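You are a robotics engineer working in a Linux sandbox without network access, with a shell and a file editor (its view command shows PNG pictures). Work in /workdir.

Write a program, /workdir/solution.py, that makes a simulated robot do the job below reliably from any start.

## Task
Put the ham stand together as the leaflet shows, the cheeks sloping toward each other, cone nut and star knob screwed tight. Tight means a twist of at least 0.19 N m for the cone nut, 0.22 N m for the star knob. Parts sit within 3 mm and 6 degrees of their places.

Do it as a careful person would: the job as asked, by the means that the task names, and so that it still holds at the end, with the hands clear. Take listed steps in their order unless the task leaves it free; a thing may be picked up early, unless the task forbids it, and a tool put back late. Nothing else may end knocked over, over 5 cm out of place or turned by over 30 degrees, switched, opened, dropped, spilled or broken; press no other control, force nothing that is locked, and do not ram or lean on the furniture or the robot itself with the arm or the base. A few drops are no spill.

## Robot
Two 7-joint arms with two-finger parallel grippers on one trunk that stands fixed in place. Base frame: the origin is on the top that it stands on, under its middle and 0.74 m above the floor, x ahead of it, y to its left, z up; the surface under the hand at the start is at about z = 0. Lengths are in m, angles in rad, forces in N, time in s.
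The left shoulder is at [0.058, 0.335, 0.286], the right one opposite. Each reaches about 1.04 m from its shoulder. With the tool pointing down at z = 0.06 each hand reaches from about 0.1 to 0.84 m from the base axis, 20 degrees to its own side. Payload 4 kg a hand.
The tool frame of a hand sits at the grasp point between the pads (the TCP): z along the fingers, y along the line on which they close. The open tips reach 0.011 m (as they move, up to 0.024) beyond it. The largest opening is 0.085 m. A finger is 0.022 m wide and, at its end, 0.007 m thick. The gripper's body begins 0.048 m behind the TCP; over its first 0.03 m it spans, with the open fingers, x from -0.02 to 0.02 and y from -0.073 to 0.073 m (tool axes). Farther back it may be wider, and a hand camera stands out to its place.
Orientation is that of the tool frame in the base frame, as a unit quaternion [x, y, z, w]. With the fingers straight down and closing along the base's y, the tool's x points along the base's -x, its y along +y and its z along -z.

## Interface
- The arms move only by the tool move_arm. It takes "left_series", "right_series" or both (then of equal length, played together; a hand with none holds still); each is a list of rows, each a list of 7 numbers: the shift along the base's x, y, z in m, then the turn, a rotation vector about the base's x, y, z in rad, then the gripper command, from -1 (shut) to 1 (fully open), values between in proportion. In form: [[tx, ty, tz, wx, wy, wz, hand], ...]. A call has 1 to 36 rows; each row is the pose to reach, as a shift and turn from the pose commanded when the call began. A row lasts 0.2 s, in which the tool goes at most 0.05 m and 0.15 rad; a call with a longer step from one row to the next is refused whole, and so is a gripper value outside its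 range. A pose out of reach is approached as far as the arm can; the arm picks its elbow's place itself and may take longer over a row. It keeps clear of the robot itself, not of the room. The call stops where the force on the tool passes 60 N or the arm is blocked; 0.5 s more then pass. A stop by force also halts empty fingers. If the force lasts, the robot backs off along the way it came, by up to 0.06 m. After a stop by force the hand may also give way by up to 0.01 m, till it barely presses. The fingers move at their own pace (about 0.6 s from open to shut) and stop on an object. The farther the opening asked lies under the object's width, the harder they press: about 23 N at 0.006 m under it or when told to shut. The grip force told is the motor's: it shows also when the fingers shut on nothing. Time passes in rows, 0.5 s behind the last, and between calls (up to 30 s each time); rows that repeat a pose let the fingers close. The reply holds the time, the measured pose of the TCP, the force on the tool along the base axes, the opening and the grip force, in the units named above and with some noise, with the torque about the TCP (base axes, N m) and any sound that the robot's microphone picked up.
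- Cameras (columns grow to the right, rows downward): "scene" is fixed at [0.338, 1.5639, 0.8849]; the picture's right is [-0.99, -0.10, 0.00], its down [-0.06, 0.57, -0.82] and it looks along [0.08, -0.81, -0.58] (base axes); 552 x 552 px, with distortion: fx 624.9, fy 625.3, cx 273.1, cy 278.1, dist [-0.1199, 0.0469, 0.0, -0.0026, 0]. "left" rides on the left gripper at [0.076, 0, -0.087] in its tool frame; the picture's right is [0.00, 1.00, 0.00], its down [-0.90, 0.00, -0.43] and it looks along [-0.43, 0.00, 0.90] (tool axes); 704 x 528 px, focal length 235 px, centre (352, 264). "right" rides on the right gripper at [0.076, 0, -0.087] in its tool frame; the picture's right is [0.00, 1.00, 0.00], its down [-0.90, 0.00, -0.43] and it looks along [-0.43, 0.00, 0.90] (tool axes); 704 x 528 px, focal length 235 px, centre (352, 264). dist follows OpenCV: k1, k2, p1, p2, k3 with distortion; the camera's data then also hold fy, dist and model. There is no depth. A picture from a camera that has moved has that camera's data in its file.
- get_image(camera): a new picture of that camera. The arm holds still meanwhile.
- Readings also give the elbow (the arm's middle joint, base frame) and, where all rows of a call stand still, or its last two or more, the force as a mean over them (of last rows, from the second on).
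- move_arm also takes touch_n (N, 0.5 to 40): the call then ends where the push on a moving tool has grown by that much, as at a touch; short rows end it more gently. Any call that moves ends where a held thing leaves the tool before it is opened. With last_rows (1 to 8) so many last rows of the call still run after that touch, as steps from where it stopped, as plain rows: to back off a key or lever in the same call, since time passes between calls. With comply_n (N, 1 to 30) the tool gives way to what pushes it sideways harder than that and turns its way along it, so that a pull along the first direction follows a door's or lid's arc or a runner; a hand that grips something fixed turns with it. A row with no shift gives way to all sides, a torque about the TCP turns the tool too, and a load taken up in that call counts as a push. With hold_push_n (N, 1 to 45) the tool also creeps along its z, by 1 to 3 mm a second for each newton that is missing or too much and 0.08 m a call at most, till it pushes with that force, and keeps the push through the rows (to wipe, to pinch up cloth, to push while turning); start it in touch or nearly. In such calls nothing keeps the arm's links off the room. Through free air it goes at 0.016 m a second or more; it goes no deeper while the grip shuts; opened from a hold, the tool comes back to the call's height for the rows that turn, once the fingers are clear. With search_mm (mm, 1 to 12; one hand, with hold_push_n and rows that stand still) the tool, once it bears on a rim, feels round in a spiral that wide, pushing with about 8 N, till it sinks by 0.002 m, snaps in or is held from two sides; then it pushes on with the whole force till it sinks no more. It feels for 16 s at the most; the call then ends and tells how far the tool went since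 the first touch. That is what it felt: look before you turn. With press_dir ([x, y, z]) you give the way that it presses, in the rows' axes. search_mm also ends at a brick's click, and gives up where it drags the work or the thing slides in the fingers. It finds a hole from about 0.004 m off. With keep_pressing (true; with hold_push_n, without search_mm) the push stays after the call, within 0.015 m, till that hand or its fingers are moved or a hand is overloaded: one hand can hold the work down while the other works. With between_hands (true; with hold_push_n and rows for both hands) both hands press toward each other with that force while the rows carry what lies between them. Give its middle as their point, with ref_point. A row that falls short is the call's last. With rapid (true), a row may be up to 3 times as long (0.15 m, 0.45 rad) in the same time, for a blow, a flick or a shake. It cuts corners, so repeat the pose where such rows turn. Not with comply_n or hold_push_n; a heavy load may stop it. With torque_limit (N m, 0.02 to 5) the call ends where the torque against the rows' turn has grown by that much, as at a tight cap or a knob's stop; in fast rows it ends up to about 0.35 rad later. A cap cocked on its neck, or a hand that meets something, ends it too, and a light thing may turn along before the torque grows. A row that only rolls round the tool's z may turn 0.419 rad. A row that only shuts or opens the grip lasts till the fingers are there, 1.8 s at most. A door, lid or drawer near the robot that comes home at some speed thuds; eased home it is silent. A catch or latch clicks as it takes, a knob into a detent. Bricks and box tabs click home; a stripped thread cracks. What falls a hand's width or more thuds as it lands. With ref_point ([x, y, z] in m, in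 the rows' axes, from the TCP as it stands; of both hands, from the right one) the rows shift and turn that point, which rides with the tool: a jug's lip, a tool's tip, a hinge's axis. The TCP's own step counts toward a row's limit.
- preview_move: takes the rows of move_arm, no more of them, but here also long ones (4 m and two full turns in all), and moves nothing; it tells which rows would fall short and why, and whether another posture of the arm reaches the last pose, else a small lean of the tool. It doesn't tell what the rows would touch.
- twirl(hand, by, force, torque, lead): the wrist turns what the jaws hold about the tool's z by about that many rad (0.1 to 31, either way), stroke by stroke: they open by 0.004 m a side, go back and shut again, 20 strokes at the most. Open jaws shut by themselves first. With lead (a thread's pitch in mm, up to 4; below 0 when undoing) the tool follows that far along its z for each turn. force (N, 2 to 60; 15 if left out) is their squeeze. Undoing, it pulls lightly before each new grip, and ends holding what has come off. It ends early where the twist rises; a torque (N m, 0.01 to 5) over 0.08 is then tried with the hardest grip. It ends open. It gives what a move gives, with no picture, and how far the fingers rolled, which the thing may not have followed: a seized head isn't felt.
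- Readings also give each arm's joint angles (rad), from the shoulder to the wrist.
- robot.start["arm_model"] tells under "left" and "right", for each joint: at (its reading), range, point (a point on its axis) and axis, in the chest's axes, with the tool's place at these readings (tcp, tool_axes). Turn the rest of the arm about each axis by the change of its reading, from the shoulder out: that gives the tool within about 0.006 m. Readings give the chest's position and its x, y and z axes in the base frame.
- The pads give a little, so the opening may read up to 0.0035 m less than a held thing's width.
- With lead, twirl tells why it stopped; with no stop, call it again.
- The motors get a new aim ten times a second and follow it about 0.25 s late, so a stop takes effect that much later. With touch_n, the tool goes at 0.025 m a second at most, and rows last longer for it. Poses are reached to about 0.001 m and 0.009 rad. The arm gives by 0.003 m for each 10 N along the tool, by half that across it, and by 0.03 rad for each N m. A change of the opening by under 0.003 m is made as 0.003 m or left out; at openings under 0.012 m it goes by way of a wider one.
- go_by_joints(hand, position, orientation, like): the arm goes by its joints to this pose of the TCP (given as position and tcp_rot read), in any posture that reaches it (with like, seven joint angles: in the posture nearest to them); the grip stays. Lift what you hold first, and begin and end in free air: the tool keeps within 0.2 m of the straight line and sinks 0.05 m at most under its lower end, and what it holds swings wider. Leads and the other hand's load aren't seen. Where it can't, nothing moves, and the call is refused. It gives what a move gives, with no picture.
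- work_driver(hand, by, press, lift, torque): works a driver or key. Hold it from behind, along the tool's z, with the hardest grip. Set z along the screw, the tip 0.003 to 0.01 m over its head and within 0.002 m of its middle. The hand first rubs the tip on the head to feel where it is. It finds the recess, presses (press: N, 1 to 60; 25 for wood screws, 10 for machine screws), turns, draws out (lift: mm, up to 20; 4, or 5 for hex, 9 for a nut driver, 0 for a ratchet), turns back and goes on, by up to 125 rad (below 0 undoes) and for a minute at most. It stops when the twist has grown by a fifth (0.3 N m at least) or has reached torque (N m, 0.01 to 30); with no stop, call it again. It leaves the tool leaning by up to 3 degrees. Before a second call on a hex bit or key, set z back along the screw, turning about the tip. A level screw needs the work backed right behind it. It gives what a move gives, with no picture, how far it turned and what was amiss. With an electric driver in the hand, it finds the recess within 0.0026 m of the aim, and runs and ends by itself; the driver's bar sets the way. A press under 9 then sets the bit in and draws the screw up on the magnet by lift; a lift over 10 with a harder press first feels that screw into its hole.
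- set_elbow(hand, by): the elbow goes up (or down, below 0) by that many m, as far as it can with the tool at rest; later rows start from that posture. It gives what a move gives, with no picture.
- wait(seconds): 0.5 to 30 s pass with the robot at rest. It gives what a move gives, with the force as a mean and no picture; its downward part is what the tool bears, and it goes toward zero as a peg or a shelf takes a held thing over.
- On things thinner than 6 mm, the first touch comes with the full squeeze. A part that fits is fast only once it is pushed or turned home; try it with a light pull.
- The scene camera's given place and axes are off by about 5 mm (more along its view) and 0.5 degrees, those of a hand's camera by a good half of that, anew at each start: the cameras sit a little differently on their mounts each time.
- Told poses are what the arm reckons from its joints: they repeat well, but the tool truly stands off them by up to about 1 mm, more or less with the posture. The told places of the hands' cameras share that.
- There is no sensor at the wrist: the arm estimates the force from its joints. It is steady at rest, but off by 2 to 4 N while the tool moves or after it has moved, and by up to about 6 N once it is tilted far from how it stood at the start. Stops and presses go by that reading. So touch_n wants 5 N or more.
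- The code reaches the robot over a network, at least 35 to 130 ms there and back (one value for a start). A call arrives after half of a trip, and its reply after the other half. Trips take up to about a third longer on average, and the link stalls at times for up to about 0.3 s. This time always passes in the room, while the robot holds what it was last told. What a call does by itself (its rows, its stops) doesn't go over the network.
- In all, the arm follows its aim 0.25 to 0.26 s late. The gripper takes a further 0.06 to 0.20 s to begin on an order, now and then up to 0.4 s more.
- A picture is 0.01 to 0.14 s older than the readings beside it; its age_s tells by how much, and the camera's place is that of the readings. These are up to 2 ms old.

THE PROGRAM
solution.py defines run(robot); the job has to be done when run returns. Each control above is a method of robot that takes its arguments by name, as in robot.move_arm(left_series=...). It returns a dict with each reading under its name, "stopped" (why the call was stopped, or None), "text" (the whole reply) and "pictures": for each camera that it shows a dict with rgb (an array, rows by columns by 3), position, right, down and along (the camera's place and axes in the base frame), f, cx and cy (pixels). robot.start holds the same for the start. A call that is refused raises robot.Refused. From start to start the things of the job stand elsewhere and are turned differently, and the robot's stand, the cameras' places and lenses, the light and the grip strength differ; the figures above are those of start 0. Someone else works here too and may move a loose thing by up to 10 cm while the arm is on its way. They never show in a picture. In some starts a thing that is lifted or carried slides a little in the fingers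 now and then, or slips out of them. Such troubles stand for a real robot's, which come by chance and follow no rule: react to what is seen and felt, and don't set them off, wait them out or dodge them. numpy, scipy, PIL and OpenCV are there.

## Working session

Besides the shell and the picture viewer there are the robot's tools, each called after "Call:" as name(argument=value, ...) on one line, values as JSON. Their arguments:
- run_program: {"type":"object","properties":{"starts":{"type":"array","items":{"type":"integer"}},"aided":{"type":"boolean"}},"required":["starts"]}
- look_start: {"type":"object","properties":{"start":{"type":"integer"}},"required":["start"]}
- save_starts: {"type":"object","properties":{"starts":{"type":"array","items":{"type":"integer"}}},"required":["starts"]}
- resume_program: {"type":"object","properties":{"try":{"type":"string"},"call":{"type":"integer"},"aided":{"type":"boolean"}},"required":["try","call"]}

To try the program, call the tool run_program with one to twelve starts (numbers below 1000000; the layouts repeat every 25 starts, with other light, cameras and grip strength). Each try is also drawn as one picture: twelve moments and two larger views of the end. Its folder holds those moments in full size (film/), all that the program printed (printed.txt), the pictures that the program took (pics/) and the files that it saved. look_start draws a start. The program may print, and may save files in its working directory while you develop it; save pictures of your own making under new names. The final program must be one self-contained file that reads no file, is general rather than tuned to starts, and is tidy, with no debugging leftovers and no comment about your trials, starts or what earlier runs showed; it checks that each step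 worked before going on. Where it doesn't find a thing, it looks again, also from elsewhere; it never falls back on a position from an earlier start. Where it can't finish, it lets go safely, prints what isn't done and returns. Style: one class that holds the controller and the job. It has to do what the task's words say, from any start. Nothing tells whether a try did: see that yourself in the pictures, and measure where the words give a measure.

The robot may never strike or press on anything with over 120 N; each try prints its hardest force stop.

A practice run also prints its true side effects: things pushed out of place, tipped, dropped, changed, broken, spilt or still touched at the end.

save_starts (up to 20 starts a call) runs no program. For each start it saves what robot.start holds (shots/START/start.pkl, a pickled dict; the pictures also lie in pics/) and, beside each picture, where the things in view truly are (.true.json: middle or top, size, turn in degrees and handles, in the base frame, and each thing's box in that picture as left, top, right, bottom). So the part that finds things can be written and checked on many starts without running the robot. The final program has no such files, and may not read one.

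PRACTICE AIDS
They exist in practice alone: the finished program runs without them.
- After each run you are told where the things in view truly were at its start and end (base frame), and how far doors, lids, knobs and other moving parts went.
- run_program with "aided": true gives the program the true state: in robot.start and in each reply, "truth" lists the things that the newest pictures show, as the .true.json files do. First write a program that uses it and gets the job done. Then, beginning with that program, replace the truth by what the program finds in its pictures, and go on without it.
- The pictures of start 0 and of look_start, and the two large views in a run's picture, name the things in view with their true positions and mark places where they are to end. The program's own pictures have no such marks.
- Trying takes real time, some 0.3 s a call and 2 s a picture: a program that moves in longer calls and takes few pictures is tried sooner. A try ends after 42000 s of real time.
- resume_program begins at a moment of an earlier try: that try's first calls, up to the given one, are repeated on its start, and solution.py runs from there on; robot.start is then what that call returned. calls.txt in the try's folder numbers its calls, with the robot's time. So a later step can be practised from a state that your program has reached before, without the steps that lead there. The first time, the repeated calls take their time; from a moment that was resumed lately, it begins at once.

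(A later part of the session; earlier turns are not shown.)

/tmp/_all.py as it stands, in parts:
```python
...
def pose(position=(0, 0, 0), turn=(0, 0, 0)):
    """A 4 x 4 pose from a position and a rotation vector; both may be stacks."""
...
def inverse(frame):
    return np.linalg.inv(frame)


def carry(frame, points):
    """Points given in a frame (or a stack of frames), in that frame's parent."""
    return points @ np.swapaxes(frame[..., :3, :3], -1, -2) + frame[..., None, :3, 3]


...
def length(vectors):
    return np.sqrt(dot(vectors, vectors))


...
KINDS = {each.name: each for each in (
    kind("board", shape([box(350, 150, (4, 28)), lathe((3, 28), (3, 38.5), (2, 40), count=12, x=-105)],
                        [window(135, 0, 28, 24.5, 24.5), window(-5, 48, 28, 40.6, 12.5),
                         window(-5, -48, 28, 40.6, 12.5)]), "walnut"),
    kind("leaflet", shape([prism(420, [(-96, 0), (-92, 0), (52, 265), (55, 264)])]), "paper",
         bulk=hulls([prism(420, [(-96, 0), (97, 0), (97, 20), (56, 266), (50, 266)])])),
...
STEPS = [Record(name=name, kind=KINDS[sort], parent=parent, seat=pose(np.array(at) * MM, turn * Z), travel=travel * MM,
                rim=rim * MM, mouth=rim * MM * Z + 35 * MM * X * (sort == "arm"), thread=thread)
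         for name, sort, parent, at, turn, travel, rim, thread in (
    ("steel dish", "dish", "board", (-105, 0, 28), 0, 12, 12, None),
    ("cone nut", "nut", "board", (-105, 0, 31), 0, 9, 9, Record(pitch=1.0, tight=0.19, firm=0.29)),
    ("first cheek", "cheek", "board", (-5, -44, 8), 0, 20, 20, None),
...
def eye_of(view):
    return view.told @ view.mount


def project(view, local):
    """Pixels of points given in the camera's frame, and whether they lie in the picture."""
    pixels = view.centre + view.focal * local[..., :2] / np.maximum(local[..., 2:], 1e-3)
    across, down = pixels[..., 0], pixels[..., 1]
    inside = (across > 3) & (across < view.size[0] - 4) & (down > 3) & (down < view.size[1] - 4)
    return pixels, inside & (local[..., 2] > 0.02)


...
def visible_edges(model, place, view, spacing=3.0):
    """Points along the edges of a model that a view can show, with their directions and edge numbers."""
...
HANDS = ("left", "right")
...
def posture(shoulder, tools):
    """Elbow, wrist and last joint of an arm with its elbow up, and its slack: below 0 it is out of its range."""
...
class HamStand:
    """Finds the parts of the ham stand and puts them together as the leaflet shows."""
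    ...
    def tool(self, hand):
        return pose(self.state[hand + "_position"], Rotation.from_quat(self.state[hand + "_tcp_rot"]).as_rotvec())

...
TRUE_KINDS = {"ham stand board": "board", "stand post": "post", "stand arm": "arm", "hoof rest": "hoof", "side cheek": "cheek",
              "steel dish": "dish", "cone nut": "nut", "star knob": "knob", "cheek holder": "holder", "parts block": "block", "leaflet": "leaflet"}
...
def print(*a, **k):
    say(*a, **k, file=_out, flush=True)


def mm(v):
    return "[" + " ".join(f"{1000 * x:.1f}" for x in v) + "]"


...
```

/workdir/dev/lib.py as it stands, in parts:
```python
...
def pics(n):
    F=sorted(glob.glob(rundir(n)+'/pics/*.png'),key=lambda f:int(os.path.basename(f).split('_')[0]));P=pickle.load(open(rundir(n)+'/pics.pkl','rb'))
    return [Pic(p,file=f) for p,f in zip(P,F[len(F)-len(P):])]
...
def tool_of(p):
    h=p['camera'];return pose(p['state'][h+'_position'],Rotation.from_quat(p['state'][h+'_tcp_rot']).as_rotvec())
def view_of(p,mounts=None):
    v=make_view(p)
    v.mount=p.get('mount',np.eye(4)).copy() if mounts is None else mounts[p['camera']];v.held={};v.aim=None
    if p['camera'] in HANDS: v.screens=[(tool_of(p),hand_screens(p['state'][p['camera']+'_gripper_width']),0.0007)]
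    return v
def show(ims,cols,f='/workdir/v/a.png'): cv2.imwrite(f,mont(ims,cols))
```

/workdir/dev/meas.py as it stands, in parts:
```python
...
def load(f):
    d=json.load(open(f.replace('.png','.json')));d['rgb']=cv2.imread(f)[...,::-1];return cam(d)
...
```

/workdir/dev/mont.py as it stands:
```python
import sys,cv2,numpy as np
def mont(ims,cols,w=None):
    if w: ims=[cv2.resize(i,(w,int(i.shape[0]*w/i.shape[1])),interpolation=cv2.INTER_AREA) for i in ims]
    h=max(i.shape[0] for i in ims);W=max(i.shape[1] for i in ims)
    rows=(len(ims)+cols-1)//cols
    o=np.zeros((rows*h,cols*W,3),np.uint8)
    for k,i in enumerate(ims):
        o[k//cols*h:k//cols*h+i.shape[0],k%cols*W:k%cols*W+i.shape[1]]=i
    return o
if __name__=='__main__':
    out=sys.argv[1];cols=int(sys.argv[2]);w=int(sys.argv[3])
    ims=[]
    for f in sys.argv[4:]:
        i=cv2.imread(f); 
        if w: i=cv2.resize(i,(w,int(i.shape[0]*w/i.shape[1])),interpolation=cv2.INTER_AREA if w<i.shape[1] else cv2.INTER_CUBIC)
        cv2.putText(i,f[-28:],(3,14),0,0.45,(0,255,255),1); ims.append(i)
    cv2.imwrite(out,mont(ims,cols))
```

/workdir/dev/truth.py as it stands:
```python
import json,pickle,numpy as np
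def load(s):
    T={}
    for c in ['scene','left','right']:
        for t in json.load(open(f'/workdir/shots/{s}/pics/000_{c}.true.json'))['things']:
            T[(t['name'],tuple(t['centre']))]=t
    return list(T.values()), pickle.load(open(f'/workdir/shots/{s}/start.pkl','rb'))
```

```bash
cd /workdir/dev; cat fits.py; cat inhand.py; cat mock.py | head -120
```

```text
import sys,glob,pickle,cv2
from mont import mont
# fits.py RUN START idx...
d=f'/workdir/runs/{int(sys.argv[1]):03d}_start{sys.argv[2]}';S=pickle.load(open(d+'/fits.pkl','rb'))
idx=[]
for a in sys.argv[3:]:
    idx+=list(range(int(a.split('-')[0]),int(a.split('-')[-1])+1))
cv2.imwrite('/workdir/v/a.png',mont([cv2.imdecode(S[i],1) for i in idx],min(5,len(idx))))
from lib import *
NAMES={s.name:s.kind for s in STEPS}; NAMES.update({n:KINDS[n] for n in ("board","block","holder","leaflet")})
class R: 
    start=pickle.load(open('/workdir/shots/0/start.pkl','rb'))
def job_at(p):
    j=HamStand(R); j.things={n:Record(name=n,kind=NAMES[n],place=q.copy()) for n,q in p['things'].items()}; return j
def cases(runs,kinds=None):
    for r in runs:
        for p in pics(r):
            h=p['camera']
            if h=='scene' or p['state'][h+'_grasp_force']<8 or p['state'][h+'_gripper_width']<.002: continue
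            T=tool_of(p)
            n=min((n for n in p['things'] if NAMES[n].grips),key=lambda n:length(middle_of(NAMES[n],p['things'][n])-T[:3,3]))
            k=NAMES[n]
            if kinds and k.name not in kinds: continue
            tr=[t for t in p['truth'] if TRUE_KINDS.get(t['name'])==k.name and length(np.array(t['centre'])-middle_of(k,p['things'][n]))<.03]
            if tr: yield r,p,n,tr[0]
def tilt(P): return np.degrees(np.arccos(P[2,2].clip(-1,1)))
if __name__=='__main__':
    ims=[]
    for r,p,n,t in cases([(20,100),(20,104),(20,113),(20,121)],sys.argv[1].split(',')):
        j=job_at(p);th=j.things[n];v=view_of(p)
        place,merit=j.regain(th,[v],SLIDING,GRIPPED,tool_of(p))
        print(len(ims),r,p['call'],n,f"m{merit:.2f} prior {tilt(th.place):.1f} fit {tilt(place):.1f} true {t['tilt']}",mm(middle_of(th.kind,place)-t['centre']),'<<<' if abs(tilt(place)-t['tilt'])>2 else '')
        im=overlay([(th.kind.model,place)],v,300,25);cv2.putText(im,str(len(ims)),(3,14),0,.5,(0,255,255),1);ims.append(im)
    pickle.dump(ims,open('/tmp/ims.pkl','wb'))
"""Crude offline stand-in for the robot: only for finding errors in the code. mock.py LAYOUT [slip rate] [seed]"""
import sys;sys.path.insert(0,'/workdir/dev')
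from lib import *
import lib
from truth import load
INV={v:k for k,v in TRUE_KINDS.items()}
def rgb_of(m):
    w,g,l=np.add(MATERIALS[m][0],(0.02,0.015,4.8));mid=l-g/3
    return np.exp([mid+w/2,mid+g,mid-w/2])-6
class Mock:
    class Refused(Exception):pass
    def __init__(s,layout,slip,seed):
        T,st=load(layout);s.rng=np.random.default_rng(seed);s.slip=slip;s.st={k:v for k,v in st.items() if k!='pictures'};s.pic0=st['pictures']
        s.W=[Record(kind=KINDS[TRUE_KINDS[t['name']]],place=true_place(t)) for t in T if t['name'] in TRUE_KINDS]
        have=[w.kind.name for w in s.W]
        for k,p in(('knob',(.3,0.05,0)),('hoof',(.35,.15,0))):
            if k not in have:s.W.append(Record(kind=KINDS[k],place=pose(p)))
        for w in s.W:
            if w.kind.name=='board':w.place[2,3]=0
        s.T={h:pose(st[h+'_position'],Rotation.from_quat(st[h+'_tcp_rot']).as_rotvec()) for h in HANDS};s.w={h:.085 for h in HANDS};s.held={h:None for h in HANDS}
        s.start=s.reply();s.start['pictures']={c:s.render(c) for c in('scene',)+HANDS}
    def get(s,n):return [w for w in s.W if w.kind.name==n][0]
    def reply(s,stopped=None,text=''):
        for h in HANDS:
            T=s.T[h];s.st.update({h+'_position':T[:3,3].copy(),h+'_tcp_rot':Rotation.from_matrix(T[:3,:3]).as_quat(),h+'_gripper_width':s.w[h],
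              h+'_elbow':posture(np.array([.06,.33 if h=='left' else -.33,.286]),T).elbow})
        s.st['truth']=[dict(name=INV[w.kind.name],centre=carry(w.place,w.kind.middle[None])[0],yaw=np.degrees(heading(w.place[:3,0])),tilt=round(np.degrees(np.arccos(w.place[2,2].clip(-1,1))))) for w in s.W]
        return dict(s.st,text=text,stopped=stopped)
    def render(s,c):
        p=dict(s.pic0[c],dist=None)
        if c in HANDS:
            E=s.T[c]@CAMERA;p.update(position=E[:3,3],right=E[:3,0],down=E[:3,1],along=E[:3,2])
        v=make_view(p);H,W=v.rgb.shape[:2];im=np.zeros((H,W,3),np.float32)+rgb_of('table');D=np.full((H,W),9.,np.float32)
        items=[(w.place,w.kind.bulk if w.kind.name=='dish' else w.kind.model,w.kind.colour,w.kind) for w in s.W]
        if c in HANDS:items.append((s.T[c],hand_screens(s.w[c]),'black',None))
        for frame,m,col,kind in items:
            L=inverse(v.told)@frame
            for corners,planes in zip(m.solids,m.planes):
                cs,pl=carry(L,corners),np.float32(planes@inverse(L));px=project(v,cs)[0]
                lo,hi=(np.clip(e,0,v.size).astype(int) for e in(px.min(0)-1,px.max(0)+2))
                if cs[:,2].max()<.02 or (hi<=lo).any():continue
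                R=np.float32(rays_of(v,*np.mgrid[lo[1]:hi[1],lo[0]:hi[0]][::-1]));r=np.moveaxis(R@pl[:,:3].T,-1,0)
                x=-pl[:,3,None,None]/np.where(r==0,1e-9,r);e=np.where(r<0,x,0);en=e.max(0);lv=np.where(r>=0,x,9).min(0)
                sl=np.s_[lo[1]:hi[1],lo[0]:hi[0]];hit=(en<lv)&(en<D[sl])&(en>0);D[sl][hit]=en[hit]
                sh=(.75+.3*(planes[:,:3]@frame[:3,:3].T)@(.5,.3,.9))[e.argmax(0)[hit]]
                if kind and kind.name in('board','arm','block','holder'):
                    q=carry(inverse(L),R[hit]*en[hit][:,None]);E=m.ends[(m.normals[:,0]==m.normals[:,1]).all(1)].reshape(-1,8,3)
                    for o in E:sh[((q>o.min(0)-(0,0,1e-4))&(q<o.max(0)+(0,0,1e-4))).all(1)]*=.5
                im[sl][hit]=sh[:,None]*rgb_of(col)
        p['rgb']=(cv2.GaussianBlur(im,(0,0),.6)+s.rng.normal(size=im.shape)*1.5).clip(0,255).astype(np.uint8);return p
    def get_image(s,camera):return dict(text='',stopped=None,pictures={camera:s.render(camera)},truth=s.reply()['truth'])
    def set_elbow(s,**a):return s.reply()
    def floor(s,w):
        for st,tw in itertools.product(STEPS,folds(4)):
            if st.kind is w.kind:
                seat=s.get(st.parent).place@(tw if st.parent=='post' else np.eye(4))@st.seat;sh,turn,tw=misfit(w.kind,w.place,seat);d=length((w.place-seat)[:2,3])
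                if turn<.1 and d<.012:
                    h=(st.rim-.003 if st.thread else 0) if d<.0008 else st.rim
                    return (w.place-seat)[2,3]-h,(pose(h*Z)@seat@tw if d<.0008 else None)
        return carry(w.place,w.kind.outline)[:,2].min(),None
    def drop(s,h,tumble):
        w=s.held[h][0];s.held[h]=None;seat=s.floor(w)[1]
        if seat is not None and not tumble:w.place=seat;return
        mid=carry(w.place,w.kind.middle[None])[0]*(1,1,0);rests=w.kind.rests
        if tumble:
            spot=mid
            for r in np.linspace(0.01,.2,200):
                spot=mid+s.rng.normal(size=3)*(r,r,0)
                if clearance((spot+.02*Z)[None,None],0,[obstacle(o.place,o.kind.bulk) for o in s.W if o is not w],.2)[0]>min(.0199,w.kind.radius) and min(length(carry(o.place,o.kind.outline)[:,:2]-spot[:2]).min() for o in s.W if o is not w)>w.kind.radius:break
            w.place=pose(spot,s.rng.uniform(0,7)*Z)@rests[s.rng.integers(len(rests))]
        else:
            C=(spin(np.arange(360)*np.pi/180)[:,None,None]@rests[:,None]@w.kind.twins).reshape(-1,4,4);c=C[length(turn_between(C,w.place)).argmin()]
            w.place=pose(mid-carry(c,w.kind.middle[None])[0]*(1,1,0))@c
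    def move_arm(s,touch_n=None,**a):
        for h in HANDS:
            if h+'_series' not in a:continue
            R=np.array(a[h+'_series']);D=np.vstack([np.zeros(7),R]);T0=s.T[h].copy()
            if not(len(R)<=36 and length(np.diff(D[:,:3],axis=0)).max()<.05 and length(turn_between(spin(1,D[:-1,3:6]),spin(1,D[1:,3:6]))).max()<.15 and abs(R[:,6]).max()<=1):raise ValueError(('refused',R))
            want=(R[-1,6]+1)*.0425
            if s.held[h] and want>s.w[h]:s.drop(h,False)
            if not s.held[h]:
                for w in s.W:
                    q=carry(inverse(T0)@w.place,w.kind.outline if w.kind.name!='dish' else MM*ring(44,14,200));q=q[(abs(q[:,0])<.02)&(q[:,2]<.035)&(abs(q[:,1])<s.w[h]/2+.001)&(q[:,2]>-.03)]
                    if len(q) and w.kind.grips and want==0:
                        g=min(((apart(w.place@t@g.tool,T0),i,t) for t in w.kind.twins for i,g in enumerate(w.kind.grips)),key=lambda x:x[0]);G=w.kind.grips[g[1]]
                        ok=g[0]<.012;s.held[h]=[w,inverse(g[2]@G.held) if ok else inverse(T0)@w.place];s.w[h]=G.width-.001 if ok else np.ptp(q[:,1]);break
                else:s.w[h]=want
            for r in R:
                T=pose(turn=r[3:6])@T0;T[:3,3]=T0[:3,3]+r[:3];step=length((T-s.T[h])[:3,3]);s.T[h]=T
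                if s.held[h]:
                    w,L=s.held[h];w.place=T@L
                    if touch_n and (g:=s.floor(w)[0])<0:
                        s.T[h]=pose(-g*Z)@T;w.place=s.T[h]@L;return s.reply('the force on the tool changed by as much as was asked')
                    if s.rng.uniform()<step*s.slip:s.drop(h,True);s.w[h]=0;return s.reply('the held thing left the tool')
                    if s.rng.uniform()<step*s.slip:s.held[h][1]=pose((0,0,.005),(0,s.rng.normal()*.1,0))@L
        return s.reply()
    def twirl(s,hand,by,lead,**a):
        st=[x for x in STEPS if x.thread and x.thread.pitch==lead][0];w=s.get(st.kind.name);left=(w.place-s.get(st.parent).place@st.seat)[2,3];d=min(left,by/6.283*lead*MM)
        w.place=pose(-d*Z)@w.place;s.T[hand]=pose(-d*Z)@s.T[hand];s.held[hand]=None
        return dict(s.reply(None,'stopped: the twist at the wrist rose to the torque asked for' if d==left else ''),**{'fingers rolled':float(by)})
if __name__=='__main__':
    import os;os.makedirs('/tmp/mock'+sys.argv[1],exist_ok=True);os.chdir('/tmp/mock'+sys.argv[1]);lib._out=open('log.txt','w')
    a=sys.argv[1:]+[0,0];t=time.time();m=Mock(int(a[0]),float(a[1]),int(a[2]));lib.run(m);say(f'{time.time()-t:.0f}s')
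```

```bash
cd /workdir/dev; rm -f ../v/a.png; python3 fits.py 25 134 123-126 133 134 136 137 166 167
```

```text
(no output)
```

View /workdir/v/a.png

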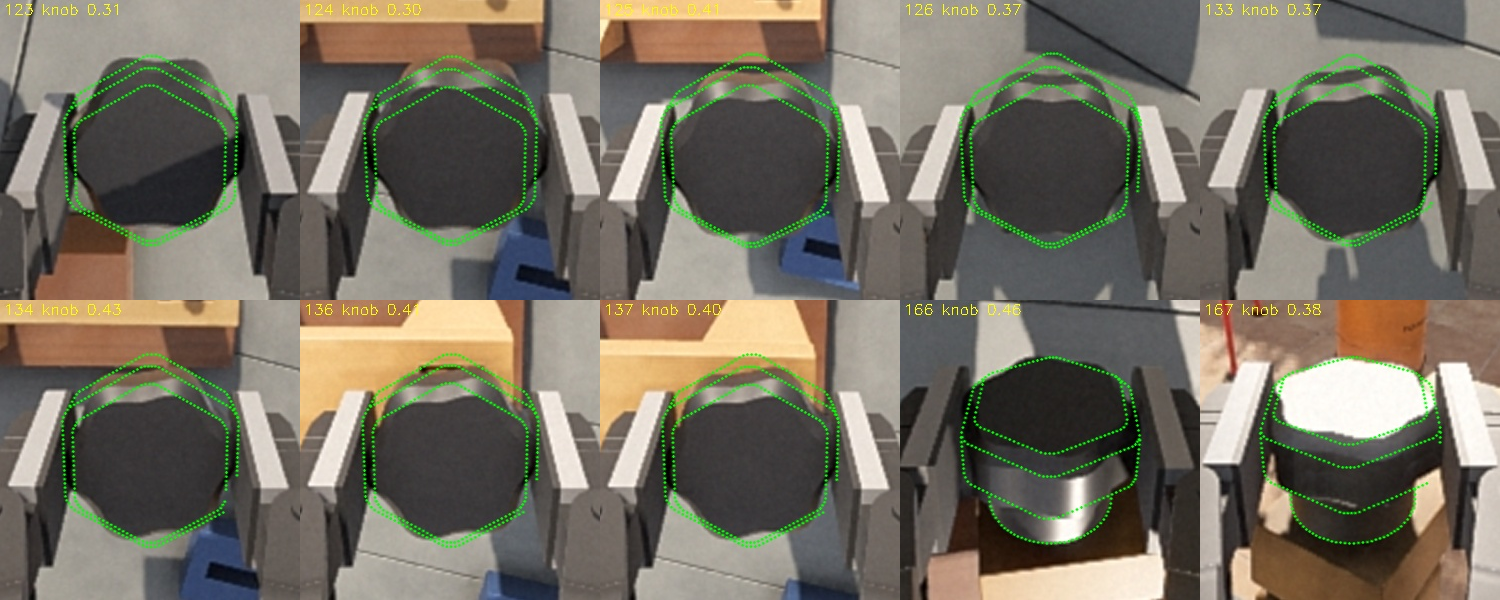

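```bash
cd /workdir/runs/025_start134; sed -n 258,345p log.txt | grep -v "^    lower" | cut -c1-200
```

```text
    seek star knob v2 r0.12 merit 0.42 err [-0.7 -1.6 -1.8] tilt 90/102 dyaw 0 #161 0.6s
    regain star knob merit 0.43 moved [-0.7 0.4 -0.7] 0.2deg err [-0.2 -0.5 -1.8] tilt 103/102 dyaw 0 #162 0.4s
    seek star knob v2 r0.12 tumbled merit 0.41 err [-1.2 -1.0 -2.0] tilt 91/102 dyaw 0 #163 0.6s
    track star knob 0.51/13 moved [0.0 -0.0 -0.0] [-0.  0.  0.] err [-0.3 -0.5 -1.6] tilt 103/102 dyaw 0 #164
   inspect star knob False False [-173.0 -118.3 -186.7] 102.9deg
   plan star knob right cost 2.50 direct True grip [10.4 0.0 19.0] z[-1.  0. -0.] w0.041 lean 15 0.1s
    track star knob 0.60/13 moved [0.3 -0.3 0.8] [-0.1  0.   0.6] err [0.1 -0.8 -0.7] tilt 103/102 dyaw 0 #165
    inhand star knob merit 0.46 moved [-0.4 -0.3 0.4] 1.0deg err [0.5 0.0 -1.0] tilt 103/100 dyaw 0 #166 0.5s
    inhand star knob merit 0.38 moved [-1.2 1.6 -3.0] 4.3deg err [0.7 -1.8 -0.5] tilt 4/6 dyaw 0 #167 0.4s
    track arm 0.41/13 moved [-0.5 -2.8 -0.7] [0.  0.  1.4] err [-55.8 -3.3 -34.8] tilt 0/9 dyaw 18 <<<BAD #168
    inhand star knob merit 0.39 moved [0.4 -0.1 -0.4] 1.7deg err [1.0 -1.8 -0.7] tilt 2/2 dyaw 0 #169 0.5s
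    track arm 0.42/13 moved [3.8 -0.3 0.2] [ 0.   0.1 -1.9] err [-51.0 -8.5 -36.6] tilt 0/5 dyaw 15 <<<BAD #170
    inhand star knob merit 0.35 moved [0.5 0.0 -0.0] 1.2deg err [0.4 -2.0 -0.5] tilt 1/2 dyaw 0 #171 0.8s
    track arm 0.42/13 moved [5.3 1.6 0.5] [-0.  -0.   0.3] err [-49.7 -5.9 -36.1] tilt 0/4 dyaw 16 <<<BAD #172
    inhand star knob merit 0.38 moved [-0.3 -0.3 0.1] 1.2deg err [0.4 -1.3 -0.3] tilt 1/2 dyaw 0 #173 0.5s
star knob: the star knob doesn't go in; trying again
!! TROUBLE 781 RuntimeError: the star knob doesn't go in
    inhand star knob merit 0.40 moved [0.1 -0.1 -0.1] 1.0deg err [1.1 -1.3 -1.2] tilt 1/3 dyaw 0 #174 0.4s
   set_down 783
  [790] move_arm {} [499.7 -518.6 60.1] F [-0.5, 0.4, 3.6] T [-0.47, 0.08, 0.08] w 0.0421 28.7 stops so far: 1, the hardest at 60 N | stopped in row 3 (right hand): the force on the tool passed its li
  [790] travel FAILED right [ 0.4994 -0.5188  0.0534] z[ 0.258  0.446 -0.857] yaw 59.77 [-0.562, 0.796, 0.272, 1.744, -0.902, 0.986, 2.478] slack 1.45
   review 793
   locate arm 797
    regain arm merit 0.07 moved [-0.9 0.8 0.0] 1.2deg err [165.4 237.8 164.9] tilt 0/89 dyaw -3 <<<BAD #175 1.1s
    seek arm v2 r0.12 merit 0.26 err [295.7 238.8 -2.0] tilt 90/89 dyaw -17 <<<BAD #176 1.2s
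    regain arm merit 0.08 moved [-0.7 0.4 3.1] 3.0deg err [165.6 237.5 168.0] tilt 3/89 dyaw -2 <<<BAD #177 0.4s
    seek arm v2 r0.12 tumbled merit 0.37 err [94.2 320.5 60.8] tilt 88/89 dyaw -1 <<<BAD #178 1.0s
    regain arm merit 0.05 moved [-0.6 0.2 1.3] 0.4deg err [165.7 237.2 166.1] tilt 0/89 dyaw -3 <<<BAD #179 1.3s
    seek arm v4 r0.19 merit 0.28 err [175.7 360.0 -1.8] tilt 90/89 dyaw -19 <<<BAD #180 1.8s
    regain arm merit 0.05 moved [-0.5 0.4 0.8] 2.1deg err [165.8 237.5 165.7] tilt 2/89 dyaw -3 <<<BAD #181 1.2s
    seek arm v4 r0.19 tumbled merit 0.29 err [326.3 208.5 -1.0] tilt 90/89 dyaw -18 <<<BAD #182 1.6s
    regain arm merit 0.05 moved [-0.1 -0.3 0.3] 0.3deg err [166.2 236.8 165.2] tilt 1/89 dyaw -4 <<<BAD #183 2.5s
    seek arm v5 r0.26 merit 0.25 err [328.6 206.5 -1.3] tilt 90/89 dyaw -18 <<<BAD #184 3.7s
    regain arm merit 0.05 moved [-0.7 -0.0 0.8] 3.0deg err [165.6 237.1 165.6] tilt 3/89 dyaw -4 <<<BAD #185 2.3s
    seek arm v5 r0.26 tumbled merit 0.28 err [417.1 221.7 29.8] tilt 89/89 dyaw 18 <<<BAD #186 3.4s
    regain arm merit 0.05 moved [-0.1 -0.3 0.3] 0.3deg err [166.2 236.8 165.2] tilt 1/89 dyaw -4 <<<BAD #187 1.5s
    seek arm v6 r0.33 merit 0.59 err [-0.9 0.4 -0.5] tilt 90/89 dyaw -1 #188 2.6s
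    regain arm merit 0.05 moved [-0.7 -0.0 0.8] 3.0deg err [165.6 237.1 165.6] tilt 3/89 dyaw -4 <<<BAD #189 1.3s
    seek arm v6 r0.33 tumbled merit 0.61 err [6.1 -9.0 45.7] tilt 80/89 dyaw -7 <<<BAD #190 2.5s
    regain arm merit 0.05 moved [-0.1 -0.4 0.3] 0.3deg err [166.2 236.7 165.1] tilt 1/89 dyaw -4 <<<BAD #191 3.7s
    seek arm v8 r0.40 merit 0.72 err [0.6 -0.2 -1.2] tilt 90/89 dyaw -1 #192 3.6s
    track arm 0.69/1 moved [0.1 0.0 -0.1] [0.2 0.2 0. ] err [0.6 -0.2 -1.3] tilt 89/89 dyaw -1 #193
   inspect arm False False [-156.1 -239.3 -167.1] 89.6deg
===== arm call 841 t 1715.1
   locate arm 841
    regain arm merit 0.85 moved [-0.2 -0.3 0.4] 0.3deg err [0.4 -0.5 -0.9] tilt 90/89 dyaw -1 #194 0.8s
    track arm 0.77/1 moved [-0.1 0.1 -1.1] [-0.8 -0.9 -0.1] err [0.4 -0.4 -2.0] tilt 90/89 dyaw -1 #195
   inspect arm False False [-156.4 -239.5 -167.8] 90.0deg
   plan arm right cost 14.53 direct False grip [25.0 -12.0 9.2] z[ 0.  1. -0.] w0.019 lean 0 1.4s
    track arm 0.89/1 moved [0.0 -0.1 -0.0] [-0.  -0.  -0.2] err [0.4 -0.5 -2.0] tilt 90/89 dyaw -1 #196
    inhand arm merit 0.92 moved [-0.0 0.8 0.2] 2.3deg err [-1.0 -1.6 -1.4] tilt 90/89 dyaw 1 #197 0.6s
   set_down 859
    inhand arm merit 0.91 moved [-0.1 -0.1 0.1] 0.3deg err [-0.6 -0.7 -1.7] tilt 90/90 dyaw 0 #198 0.5s
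   locate arm 865
    regain arm merit 0.82 moved [1.6 1.8 1.3] 1.0deg err [0.3 -0.8 -0.4] tilt 90/90 dyaw -0 #199 0.8s
    track arm 0.70/1 moved [0.3 0.5 -1.6] [-0.3 -0.4 -0.4] err [0.7 -0.4 -2.0] tilt 90/90 dyaw -1 #200
   inspect arm False False [-109.1 -120.5 -167.8] 90.0deg
   plan arm right cost 1.89 direct True grip [-5.0 -14.3 9.0] z[0. 1. 0.] w0.018000000000000002 lean 0 0.0s
    track arm 0.88/1 moved [-0.7 -0.5 -0.0] [-0.   0.   0.4] err [-0.1 -0.8 -2.0] tilt 90/90 dyaw -0 #201
    inhand arm merit 0.84 moved [0.7 1.3 0.1] 2.0deg err [0.3 -1.1 -1.0] tilt 91/90 dyaw -0 #202 0.4s
    inhand arm merit 0.71 moved [-0.2 0.4 -0.8] 1.1deg err [1.3 0.6 -1.7] tilt 1/1 dyaw 0 #203 0.6s
    track post 0.24/13 moved [-6.7 -6.8 2.1] [ 0.2 -0.  -0.9] err [54.3 -43.0 -52.1] tilt 0/1 dyaw -0 <<<BAD #204
arm: the post is not where it was; trying again
```

```bash
cd /workdir/dev; cat > pv.py <<'E'
"""pv.py RUN START call... : the program's pictures nearest to these calls, with the believed places drawn in"""
from lib import *
run=(int(sys.argv[1]),int(sys.argv[2]));P=pics(run);ims=[]
NAMES={s.name:s.kind for s in STEPS}; NAMES.update({n:KINDS[n] for n in ("board","block","holder","leaflet")})
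for c in sys.argv[3:]:
    p=min(P,key=lambda p:abs(p['call']-int(c)));v=view_of(p);im=np.ascontiguousarray(v.rgb[...,::-1])
    for n,q in p['things'].items():
        e=visible_edges(NAMES[n].model,q,v,4.0)
        for x in project(v,carry(inverse(eye_of(v))@q,e.points))[0]: cv2.circle(im,(int(x[0]*16),int(x[1]*16)),10,(0,255,0),-1,cv2.LINE_AA,4)
    cv2.putText(im,str(p['call']),(3,20),0,.7,(0,255,255),2);ims.append(im)
show(ims,2)
E
python3 - <<'E'
from lib import *
for p in pics((25,134)):
    if 610<p['call']<900:
        T={TRUE_KINDS.get(t['name']):t for t in p['truth']}
        print(p['call'],mm(tool_of(p)[:3,3]),tool_of(p)[:3,2].round(1),*[f"{k}{mm(T[k]['centre'])}t{T[k]['tilt']}" for k in('post','arm') if k in T])
E
```

```text
615 [699.5 -326.8 232.6] [ 0.1  0.2 -1. ] post[701.0 -324.0 106.0]t0 arm[671.0 -307.0 186.0]t3
617 [698.9 -326.9 272.2] [ 0.1  0.2 -1. ] post[700.0 -324.0 146.0]t0 arm[670.0 -307.0 226.0]t3
624 [574.3 -231.4 308.0] [ 0.2  0.2 -1. ] post[595.0 -356.0 45.0]t102 arm[517.0 -401.0 28.0]t102
629 [536.1 -427.4 95.6] [ 0.2  0.2 -1. ] post[595.0 -356.0 45.0]t102 arm[517.0 -401.0 28.0]t102
635 [548.5 -418.2 98.1] [-0. -0. -1.] post[595.0 -356.0 45.0]t102 arm[517.0 -401.0 28.0]t102
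640 [632.1 -293.1 405.0] [ 0.2 -0.2 -1. ] post[595.0 -356.0 45.0]t102 arm[517.0 -401.0 28.0]t102
644 [549.7 -429.2 100.9] [-0.2 -0.2 -1. ] post[595.0 -356.0 45.0]t102 arm[517.0 -401.0 28.0]t102
651 [525.1 -415.7 98.9] [ 0.  -0.3 -1. ] post[595.0 -356.0 45.0]t102 arm[517.0 -401.0 28.0]t102
657 [607.7 -232.9 236.0] [ 0.   0.3 -1. ] post[595.0 -356.0 45.0]t102 arm[517.0 -401.0 28.0]t102
662 [556.7 -439.1 100.7] [-0.3 -0.  -1. ] post[595.0 -356.0 45.0]t102 arm[517.0 -401.0 28.0]t102
665 [499.7 -475.3 94.0] [ 0.4  0.4 -0.8] post[595.0 -356.0 45.0]t102 arm[517.0 -401.0 28.0]t102
669 [500.3 -475.4 93.9] [ 0.4  0.4 -0.8] post[595.0 -356.0 45.0]t102 arm[517.0 -401.0 28.0]t102
673 [527.9 -439.5 105.5] [ 0. -0. -1.] post[595.0 -356.0 45.0]t102 arm[517.0 -401.0 28.0]t102
682 [524.4 -471.1 107.4] [ 0.   0.3 -1. ] post[595.0 -356.0 45.0]t102 arm[517.0 -401.0 28.0]t102
688 [527.0 -450.8 76.3] [ 0.   0.3 -1. ] post[595.0 -355.0 86.0]t100 arm[518.0 -402.0 72.0]t100
698 [700.2 -336.0 256.0] [0.3 1.  0. ] post[700.0 -339.0 140.0]t6 arm[728.0 -307.0 219.0]t9
701 [699.9 -335.1 255.9] [0.2 1.  0.1] post[699.0 -329.0 140.0]t2 arm[727.0 -302.0 221.0]t5
704 [703.1 -336.3 255.4] [0.3 1.  0.1] post[702.0 -326.0 140.0]t2 arm[731.0 -303.0 221.0]t4
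706 [707.2 -333.0 243.6] [0.3 1.  0.1] post[706.0 -323.0 128.0]t2 arm[735.0 -300.0 210.0]t4
783 [709.9 -332.6 288.4] [0.3 1.  0.1] post[706.0 -325.0 174.0]t3 arm[736.0 -300.0 254.0]t6
797 [573.6 -230.4 308.4] [ 0.2  0.2 -1. ] post[445.0 -603.0 19.0]t89 arm[515.0 -546.0 20.0]t89
801 [665.7 -317.8 292.9] [ 0.2  0.2 -1. ] post[445.0 -603.0 19.0]t89 arm[515.0 -546.0 20.0]t89
807 [672.9 -322.9 292.3] [-0. -0. -1.] post[445.0 -603.0 19.0]t89 arm[515.0 -546.0 20.0]t89
811 [610.2 -209.0 188.5] [ 0.  -0.3 -1. ] post[445.0 -603.0 19.0]t89 arm[515.0 -546.0 20.0]t89
816 [609.4 -209.2 187.8] [ 0. -0. -1.] post[445.0 -603.0 19.0]t89 arm[515.0 -546.0 20.0]t89
822 [758.5 -312.3 207.0] [ 0.2 -0.2 -1. ] post[445.0 -603.0 19.0]t89 arm[515.0 -546.0 20.0]t89
827 [511.4 -611.4 211.7] [ 0.3  0.  -1. ] post[445.0 -603.0 19.0]t89 arm[515.0 -546.0 20.0]t89
834 [497.9 -577.4 122.1] [ 0.   0.3 -1. ] post[445.0 -603.0 19.0]t89 arm[515.0 -546.0 20.0]t89
841 [506.2 -532.3 127.4] [ 0.  0. -1.] post[445.0 -603.0 19.0]t89 arm[515.0 -546.0 20.0]t89
845 [515.6 -594.3 117.5] [ 0.   0.6 -0.8] post[445.0 -603.0 19.0]t89 arm[515.0 -546.0 20.0]t89
849 [531.5 -513.6 122.1] [ 0.  -0.3 -1. ] post[445.0 -603.0 19.0]t89 arm[515.0 -546.0 20.0]t89
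853 [537.4 -558.4 109.7] [-0. -0. -1.] post[445.0 -603.0 19.0]t89 arm[515.0 -546.0 20.0]t89
859 [538.5 -557.7 75.7] [-0.  0. -1.] post[447.0 -601.0 61.0]t87 arm[517.0 -545.0 65.0]t89
862 [582.3 -441.0 56.6] [ 0. -0. -1.] post[490.0 -483.0 40.0]t87 arm[561.0 -429.0 45.0]t90
870 [551.5 -414.1 125.6] [ 0.2 -0.2 -1. ] post[491.0 -483.0 19.0]t89 arm[562.0 -427.0 20.0]t90
875 [546.5 -437.9 126.2] [-0.  0. -1.] post[491.0 -483.0 19.0]t89 arm[562.0 -427.0 20.0]t90
880 [558.3 -424.4 112.6] [-0.  0. -1.] post[491.0 -483.0 19.0]t89 arm[562.0 -427.0 20.0]t90
886 [557.9 -425.0 77.3] [ 0. -0. -1.] post[491.0 -483.0 61.0]t87 arm[562.0 -428.0 64.0]t90
893 [659.3 -315.8 247.9] [0.5 0.8 0. ] post[641.0 -289.0 159.0]t1 arm[670.0 -308.0 248.0]t1
895 [659.3 -315.7 288.4] [0.5 0.8 0. ] post[641.0 -289.0 200.0]t1 arm[670.0 -308.0 288.0]t1
899 [554.4 -428.5 57.1] [ 0. -0. -1.] post[525.0 -516.0 38.0]t86 arm[560.0 -429.0 44.0]t90
```

```bash
cd /workdir; head -5 runs/025_start128/calls.txt | cut -c1-200; head -8 runs/025_start128/log.txt | cut -c1-220; cd dev; python3 - <<'E'
from lib import *
for n in range(25):
    s=pickle.load(open(f'/workdir/shots/{n}/start.pkl','rb'))
    class R: start=s
    j=HamStand(R)
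    print(n,*[f"{mm(j.tool(h)[:3,3])} {posture(j.shoulders[h],j.tool(h)).slack:.2f} {posture(j.shoulders[h],pose(max(0.36-j.tool(h)[2,3],0)*Z)@j.tool(h)).slack:.2f}" for h in HANDS])
E
```

```text
1 1.4 s move_arm
2 4.2 s move_arm
3 5.7 s move_arm
4 7.5 s move_arm
5 14.1 s move_arm
    seek board v3 r0.80 merit 0.60 err [-0.5 -2.9 0.6] tilt 1/0 dyaw -0 #0 2.4s
  [9] travel FAILED right [ 0.518  -0.2077  0.3361] z[-0.209  0.209 -0.955] yaw 150.67 [1.304, -0.183, 0.73, 1.81, 0.126, 1.471, 2.18] slack 1.00
  [10] travel FAILED right [ 0.4925 -0.1975  0.3333] z[ 0.     0.296 -0.955] yaw 121.15 [1.306, -0.185, 0.73, 1.81, 0.127, 1.471, 2.18] slack 1.92
  [11] travel FAILED right [ 0.5401 -0.1853  0.3371] z[ 0.     0.296 -0.955] yaw 90.00 [1.306, -0.185, 0.73, 1.81, 0.127, 1.471, 2.18] slack 2.22
  [12] travel FAILED right [ 0.5401 -0.2716  0.327 ] z[ 0.     0.565 -0.825] yaw 90.00 [1.306, -0.185, 0.73, 1.81, 0.127, 1.471, 2.18] slack 1.95
  [14] travel FAILED right [ 0.6873 -0.1034  0.3104] z[ 0.296 -0.    -0.955] yaw 0.00 [1.306, -0.185, 0.73, 1.81, 0.127, 1.471, 2.18] slack 1.64
  [15] travel FAILED right [ 0.6776 -0.0936  0.3104] z[ 0.     0.296 -0.955] yaw 90.00 [1.306, -0.185, 0.73, 1.81, 0.127, 1.471, 2.18] slack 0.48
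  [16] travel FAILED right [ 0.6129 -0.2068  0.3695] z[ 0.     0.565 -0.825] yaw 124.97 [1.306, -0.185, 0.73, 1.81, 0.127, 1.471, 2.18] slack 1.49
0 [449.3 603.4 248.4] 0.93 0.93 [376.3 7.3 352.8] 1.44 1.44
1 [452.4 -82.4 257.3] 1.42 0.98 [448.5 -561.3 338.2] 0.74 0.74
2 [543.1 -21.7 284.8] 0.97 0.50 [465.4 -409.5 349.9] -0.12 -0.12
3 [537.5 78.6 328.2] 0.61 0.61 [310.1 -214.0 284.1] -0.96 -1.34
4 [375.7 -19.8 254.8] 1.49 1.49 [422.6 -460.4 285.1] 0.26 0.26
5 [535.6 -90.8 269.9] 0.76 -0.54 [428.6 -457.8 272.2] 0.22 0.22
6 [541.7 -37.4 308.3] 0.95 0.30 [398.4 -488.6 321.4] 0.49 0.49
7 [457.6 44.3 260.2] 0.95 0.95 [434.2 -326.2 313.4] -0.57 -0.57
8 [375.4 -26.0 267.4] 1.51 1.51 [418.2 -402.7 338.0] -0.10 -0.10
9 [371.1 -58.3 266.1] 1.63 1.57 [384.3 -577.7 318.9] 1.03 1.03
10 [536.7 -83.0 310.2] 0.41 -0.55 [429.3 -456.9 314.7] 0.22 0.22
11 [376.4 0.6 278.7] 1.41 1.41 [473.9 -589.8 250.6] 0.80 0.80
12 [375.8 -17.3 345.8] 1.48 1.48 [462.2 -552.8 346.3] 0.66 0.66
13 [376.0 -3.3 345.1] 1.43 1.43 [434.5 -451.4 341.6] 0.18 0.18
14 [375.9 -11.5 254.0] 1.46 1.46 [449.8 -603.2 262.8] 0.93 0.93
15 [543.3 -5.7 339.7] 0.91 0.69 [429.6 -582.3 296.1] 0.89 0.89
16 [540.0 64.3 319.3] 0.66 0.66 [467.3 -278.7 271.2] -0.29 -0.29
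17 [542.5 -28.7 320.4] 0.93 0.42 [411.1 -532.9 351.5] 0.70 0.70
18 [542.8 24.6 342.5] 0.81 0.81 [359.9 -285.7 354.4] -0.77 -0.78
19 [543.3 -6.9 305.9] 0.91 0.67 [475.5 -533.0 283.8] 0.53 0.53
20 [541.8 -41.6 328.8] 0.67 0.26 [380.0 -497.9 312.7] 0.56 0.39
21 [539.0 -68.1 309.6] 0.59 -0.11 [405.3 -520.3 306.8] 0.65 0.65
22 [375.5 -26.8 344.8] 1.52 1.52 [498.7 -335.3 243.7] -0.57 -0.57
23 [373.5 -47.8 246.3] 1.59 1.58 [445.9 -606.0 259.2] 0.95 0.95
24 [372.8 437.9 351.2] -0.21 -0.23 [375.7 16.4 268.3] 1.48 1.48
```

```bash
cd /workdir/runs; cat 02[45]_*/log.txt | grep "^    track" | python3 -c "
import sys,re,collections,numpy as np
D=collections.defaultdict(list)
for l in sys.stdin:
    m=re.match(r'    track (.*?) ([\d.]+)/(\d+) .*err \[(.*?)\]',l)
    if not m: continue
    e=np.array(m[4].split(),float);n=m[1].split()[-1]
    D[n,np.linalg.norm(e[:2])>5 or abs(e[2])>7].append(float(m[2]))
for k in sorted(D): print(k,len(D[k]),np.percentile(D[k],[0,2,10,50,90,100]).round(2))
"; cat 02[45]_*/log.txt | grep "^    inhand" | python3 -c "
import sys,re,collections,numpy as np
D=collections.defaultdict(list)
for l in sys.stdin:
    m=re.match(r'    inhand (.*?) merit ([-\d.]+) .*err \[(.*?)\]',l)
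    if not m: continue
    e=np.array(m[3].split(),float);n=m[1].split()[-1]
    D[n,np.linalg.norm(e[:2])>5 or abs(e[2])>7].append(float(m[2]))
for k in sorted(D): print('inhand',k,len(D[k]),np.percentile(D[k],[0,2,10,50,90,100]).round(2))
"
```

```text
('arm', np.False_) 204 [0.49 0.66 0.75 0.86 0.93 0.95]
('arm', np.True_) 9 [0.41 0.41 0.42 0.65 0.81 0.91]
('block', np.False_) 17 [0.54 0.55 0.65 0.77 0.81 0.87]
('block', np.True_) 2 [0.67 0.67 0.68 0.73 0.78 0.79]
('board', np.False_) 230 [0.7  0.77 0.82 0.89 0.92 0.95]
('cheek', np.False_) 186 [0.43 0.59 0.74 0.83 0.9  0.97]
('cheek', np.True_) 15 [0.69 0.71 0.78 0.85 0.94 0.97]
('dish', np.False_) 78 [0.39 0.59 0.62 0.72 0.78 0.82]
('dish', np.True_) 21 [0.63 0.66 0.7  0.88 0.92 0.93]
('holder', np.False_) 15 [0.57 0.58 0.66 0.8  0.85 0.87]
('holder', np.True_) 3 [0.47 0.48 0.52 0.7  0.8  0.83]
('knob', np.False_) 119 [0.39 0.41 0.46 0.68 0.77 0.89]
('knob', np.True_) 1 [0.79 0.79 0.79 0.79 0.79 0.79]
('leaflet', np.True_) 19 [0.48 0.49 0.52 0.7  0.75 0.76]
('nut', np.False_) 131 [0.47 0.64 0.73 0.8  0.86 0.89]
('nut', np.True_) 2 [0.58 0.59 0.61 0.71 0.81 0.84]
('post', np.False_) 105 [0.51 0.59 0.62 0.69 0.8  0.9 ]
('post', np.True_) 15 [0.24 0.26 0.32 0.33 0.35 0.48]
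('rest', np.False_) 70 [0.65 0.66 0.68 0.74 0.79 0.82]
('rest', np.True_) 2 [0.72 0.72 0.72 0.72 0.72 0.72]
inhand ('arm', np.False_) 131 [0.66 0.73 0.79 0.87 0.98 1.02]
inhand ('arm', np.True_) 2 [0.09 0.09 0.09 0.09 0.09 0.09]
inhand ('cheek', np.False_) 136 [0.68 0.69 0.79 0.95 1.04 1.1 ]
inhand ('cheek', np.True_) 27 [0.09 0.11 0.44 0.9  1.03 1.07]
inhand ('dish', np.False_) 75 [0.45 0.49 0.58 0.73 0.78 0.83]
inhand ('dish', np.True_) 2 [0.24 0.25 0.27 0.42 0.55 0.59]
inhand ('knob', np.False_) 101 [0.3  0.32 0.38 0.59 0.76 0.84]
inhand ('knob', np.True_) 5 [0.37 0.37 0.37 0.41 0.47 0.47]
inhand ('nut', np.False_) 110 [0.27 0.67 0.73 0.82 0.95 1.03]
inhand ('nut', np.True_) 17 [0.73 0.73 0.74 0.79 0.89 0.91]
inhand ('post', np.False_) 68 [0.17 0.18 0.55 0.66 0.79 0.89]
inhand ('rest', np.False_) 81 [0.38 0.41 0.45 0.53 0.59 0.66]
```

```bash
cd /workdir/dev; cat dims.py | head -50; python3 - <<'E'
from lib import *
ims=[]
for r,cs in (((25,134),(665,669,673,682,688,698)),((25,131),(660,670,681,698))):
    P=pics(r)
    for c in cs:
        p=min(P,key=lambda p:abs(p['call']-c));v=view_of(p)
        t=[t for t in p['truth'] if t['name']=='star knob'][0]
        px=project(v,carry(inverse(eye_of(v)),np.array([t['centre']])))[0][0];d=length(eye_of(v)[:3,3]-t['centre']);h=235*.034/d;s=150/h
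        im=cv2.warpAffine(np.ascontiguousarray(v.rgb[...,::-1]),np.array([[s,0,150-s*px[0]],[0,s,150-s*px[1]]]),(300,300),flags=cv2.INTER_CUBIC)
        ims.append(im);print(c,t['size'],t['tilt'],t['centre'])
show(ims,5)
E
```

```text
import sys,json,pickle
exec(open('/workdir/dev/src/a_geometry.py').read());exec(open('/workdir/dev/src/c_vision.py').read())
from scipy.optimize import least_squares
from mont import mont
def loadpng(f):
    d=json.load(open(f.replace('.png','.json')));d['rgb']=cv2.imread(f)[...,::-1].copy();return d
def draw(model,place,view,size=480,pad=12,pts=True):
    e=visible_edges(model,place,view,1.5)
    px=project(view,carry(inverse(eye_of(view))@place,e.points))[0]
    if not len(px): return np.zeros((size,size,3),np.uint8)
    c=(px.min(0)+px.max(0))/2;s=size/((px.max(0)-px.min(0)).max()+2*pad)
    M=np.array([[s,0,size/2-s*c[0]],[0,s,size/2-s*c[1]]])
    im=cv2.warpAffine(np.ascontiguousarray(view.rgb[...,::-1]),M,(size,size),flags=cv2.INTER_CUBIC)
    if pts:
      for p in px*s+M[:,2]: cv2.circle(im,(int(p[0]*16),int(p[1]*16)),14,(0,255,0),-1,cv2.LINE_AA,4)
    return im
def fitdims(make,D,free,place,views,dof=(0,1,5),reaches=(4,3,2,2,2)):
    D=dict(D)
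    for reach in reaches:
        m=make(D);T=[(v,edge_terms(m,place,v,reach)) for v in views];T=[t for t in T if t[1] is not None]
        def pl(x):
            t=np.zeros(6);t[list(dof)]=x[len(free):];return pose(place[:3,3]+t[:3]*MM,t[3:]*.01)@pose(-place[:3,3])@place
        def res(x):
            mm=make({**D,**{k:D[k]+d for k,d in zip(free,x)}});r=[]
            assert len(mm.ends)==len(m.ends)
            for v,t in T:
                P=mm.ends[t.edge,0]*(1-t.share[:,None])+mm.ends[t.edge,1]*t.share[:,None]
                px=project(v,carry(inverse(eye_of(v))@pl(x),P))[0]
                r.append((dot(px-t.pixels,t.across)-t.gap)*np.sqrt(t.clear*t.weight))
            return np.concatenate(r+[x*.3])
        o=least_squares(res,np.zeros(len(free)+len(dof)),loss='cauchy',f_scale=reach*.25,diff_step=None,x_scale=1,jac=lambda x:np.column_stack([(res(x+.02*e)-res(x))/.02 for e in np.eye(len(x))]),max_nfev=8)
        for k,d in zip(free,o.x):D[k]+=d
        place=pl(o.x)
    print({k:round(float(D[k]),2) for k in free},place[:3,3].round(4),np.degrees(heading(place[:3,0])).round(2),'med',np.median(abs(o.fun)).round(2))
    return D,place
def at(x,y,yaw,z=0): return pose((x,y,z),(0,0,np.radians(yaw)))
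def views_of(pics,mount):
    V=[make_view(p) for p in pics]
    for v in V:
        v.mount=mount
        v.screens=[(v.told,[shape([box(400,(17,200),(30,122))]).planes[0]],0)]
    return V
def mkboard(D): return shape([box(D['L'],D['W'],(0,40)),lathe((D['sr'],40),(D['sr'],D['sh']),count=12,x=D['sx'])],[window(D['px'],0,40,D['pw'],D['pw'])]+[window(D['cx'],s*D['cy'],40,D['cl'],D['cw']) for s in(1,-1)])
BD=dict(L=350,W=150,sr=3.5,sh=52,sx=-105,px=125,pw=25,cx=-5,cy=47,cl=41,cw=12)
def mkboard(D): return shape([box(D['L'],D['W'],(0,D['T'])),lathe((D['sr'],D['T']),(D['sr'],D['sh']),count=12,x=D['sx'])],[window(D['px'],0,D['T'],D['pw'],D['pw'])]+[window(D['cx'],s*D['cy'],D['T'],D['cl'],D['cw']) for s in(1,-1)])
BD=dict(L=350,W=150,T=26,sr=3.,sh=40,sx=-105,px=135,pw=25,cx=-6,cy=48,cl=41,cw=12.6)
BD.update(sx=-105,cx=-5,pw=24.8,cl=40.8,cw=12.8)
def mkpost(D): return shape([box(36,36,(D['z1'],D['z2'])),box(24,24,(0,D['z1'])),box(D['tw'],D['tw'],(D['z2'],D['z3'])),lathe((D['sr'],D['z3']),(D['sr'],200),count=12)])
PD=dict(z1=20,z2=172,z3=188,tw=20,sr=4)
def mkarm(D): return shape([box(106,36,(0,18))],[window(D['bx'],0,18,D['bw'],D['bw']),window(D['sx'],0,18,D['sw'],D['sw'])])
665 [0.042, 0.042, 0.028] 102 [0.53, -0.443, 0.023]
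669 [0.042, 0.042, 0.028] 102 [0.53, -0.443, 0.023]
673 [0.042, 0.042, 0.028] 102 [0.53, -0.443, 0.023]
682 [0.042, 0.042, 0.028] 102 [0.53, -0.443, 0.023]
688 [0.042, 0.042, 0.028] 100 [0.53, -0.444, 0.068]
698 [0.042, 0.042, 0.028] 6 [0.703, -0.327, 0.25]
660 [0.042, 0.042, 0.028] 180 [0.349, 0.007, 0.014]
670 [0.042, 0.042, 0.028] 180 [0.349, 0.007, 0.014]
681 [0.042, 0.042, 0.028] 180 [0.349, 0.007, 0.014]
698 [0.042, 0.042, 0.028] 180 [0.35, 0.007, 0.058]
```

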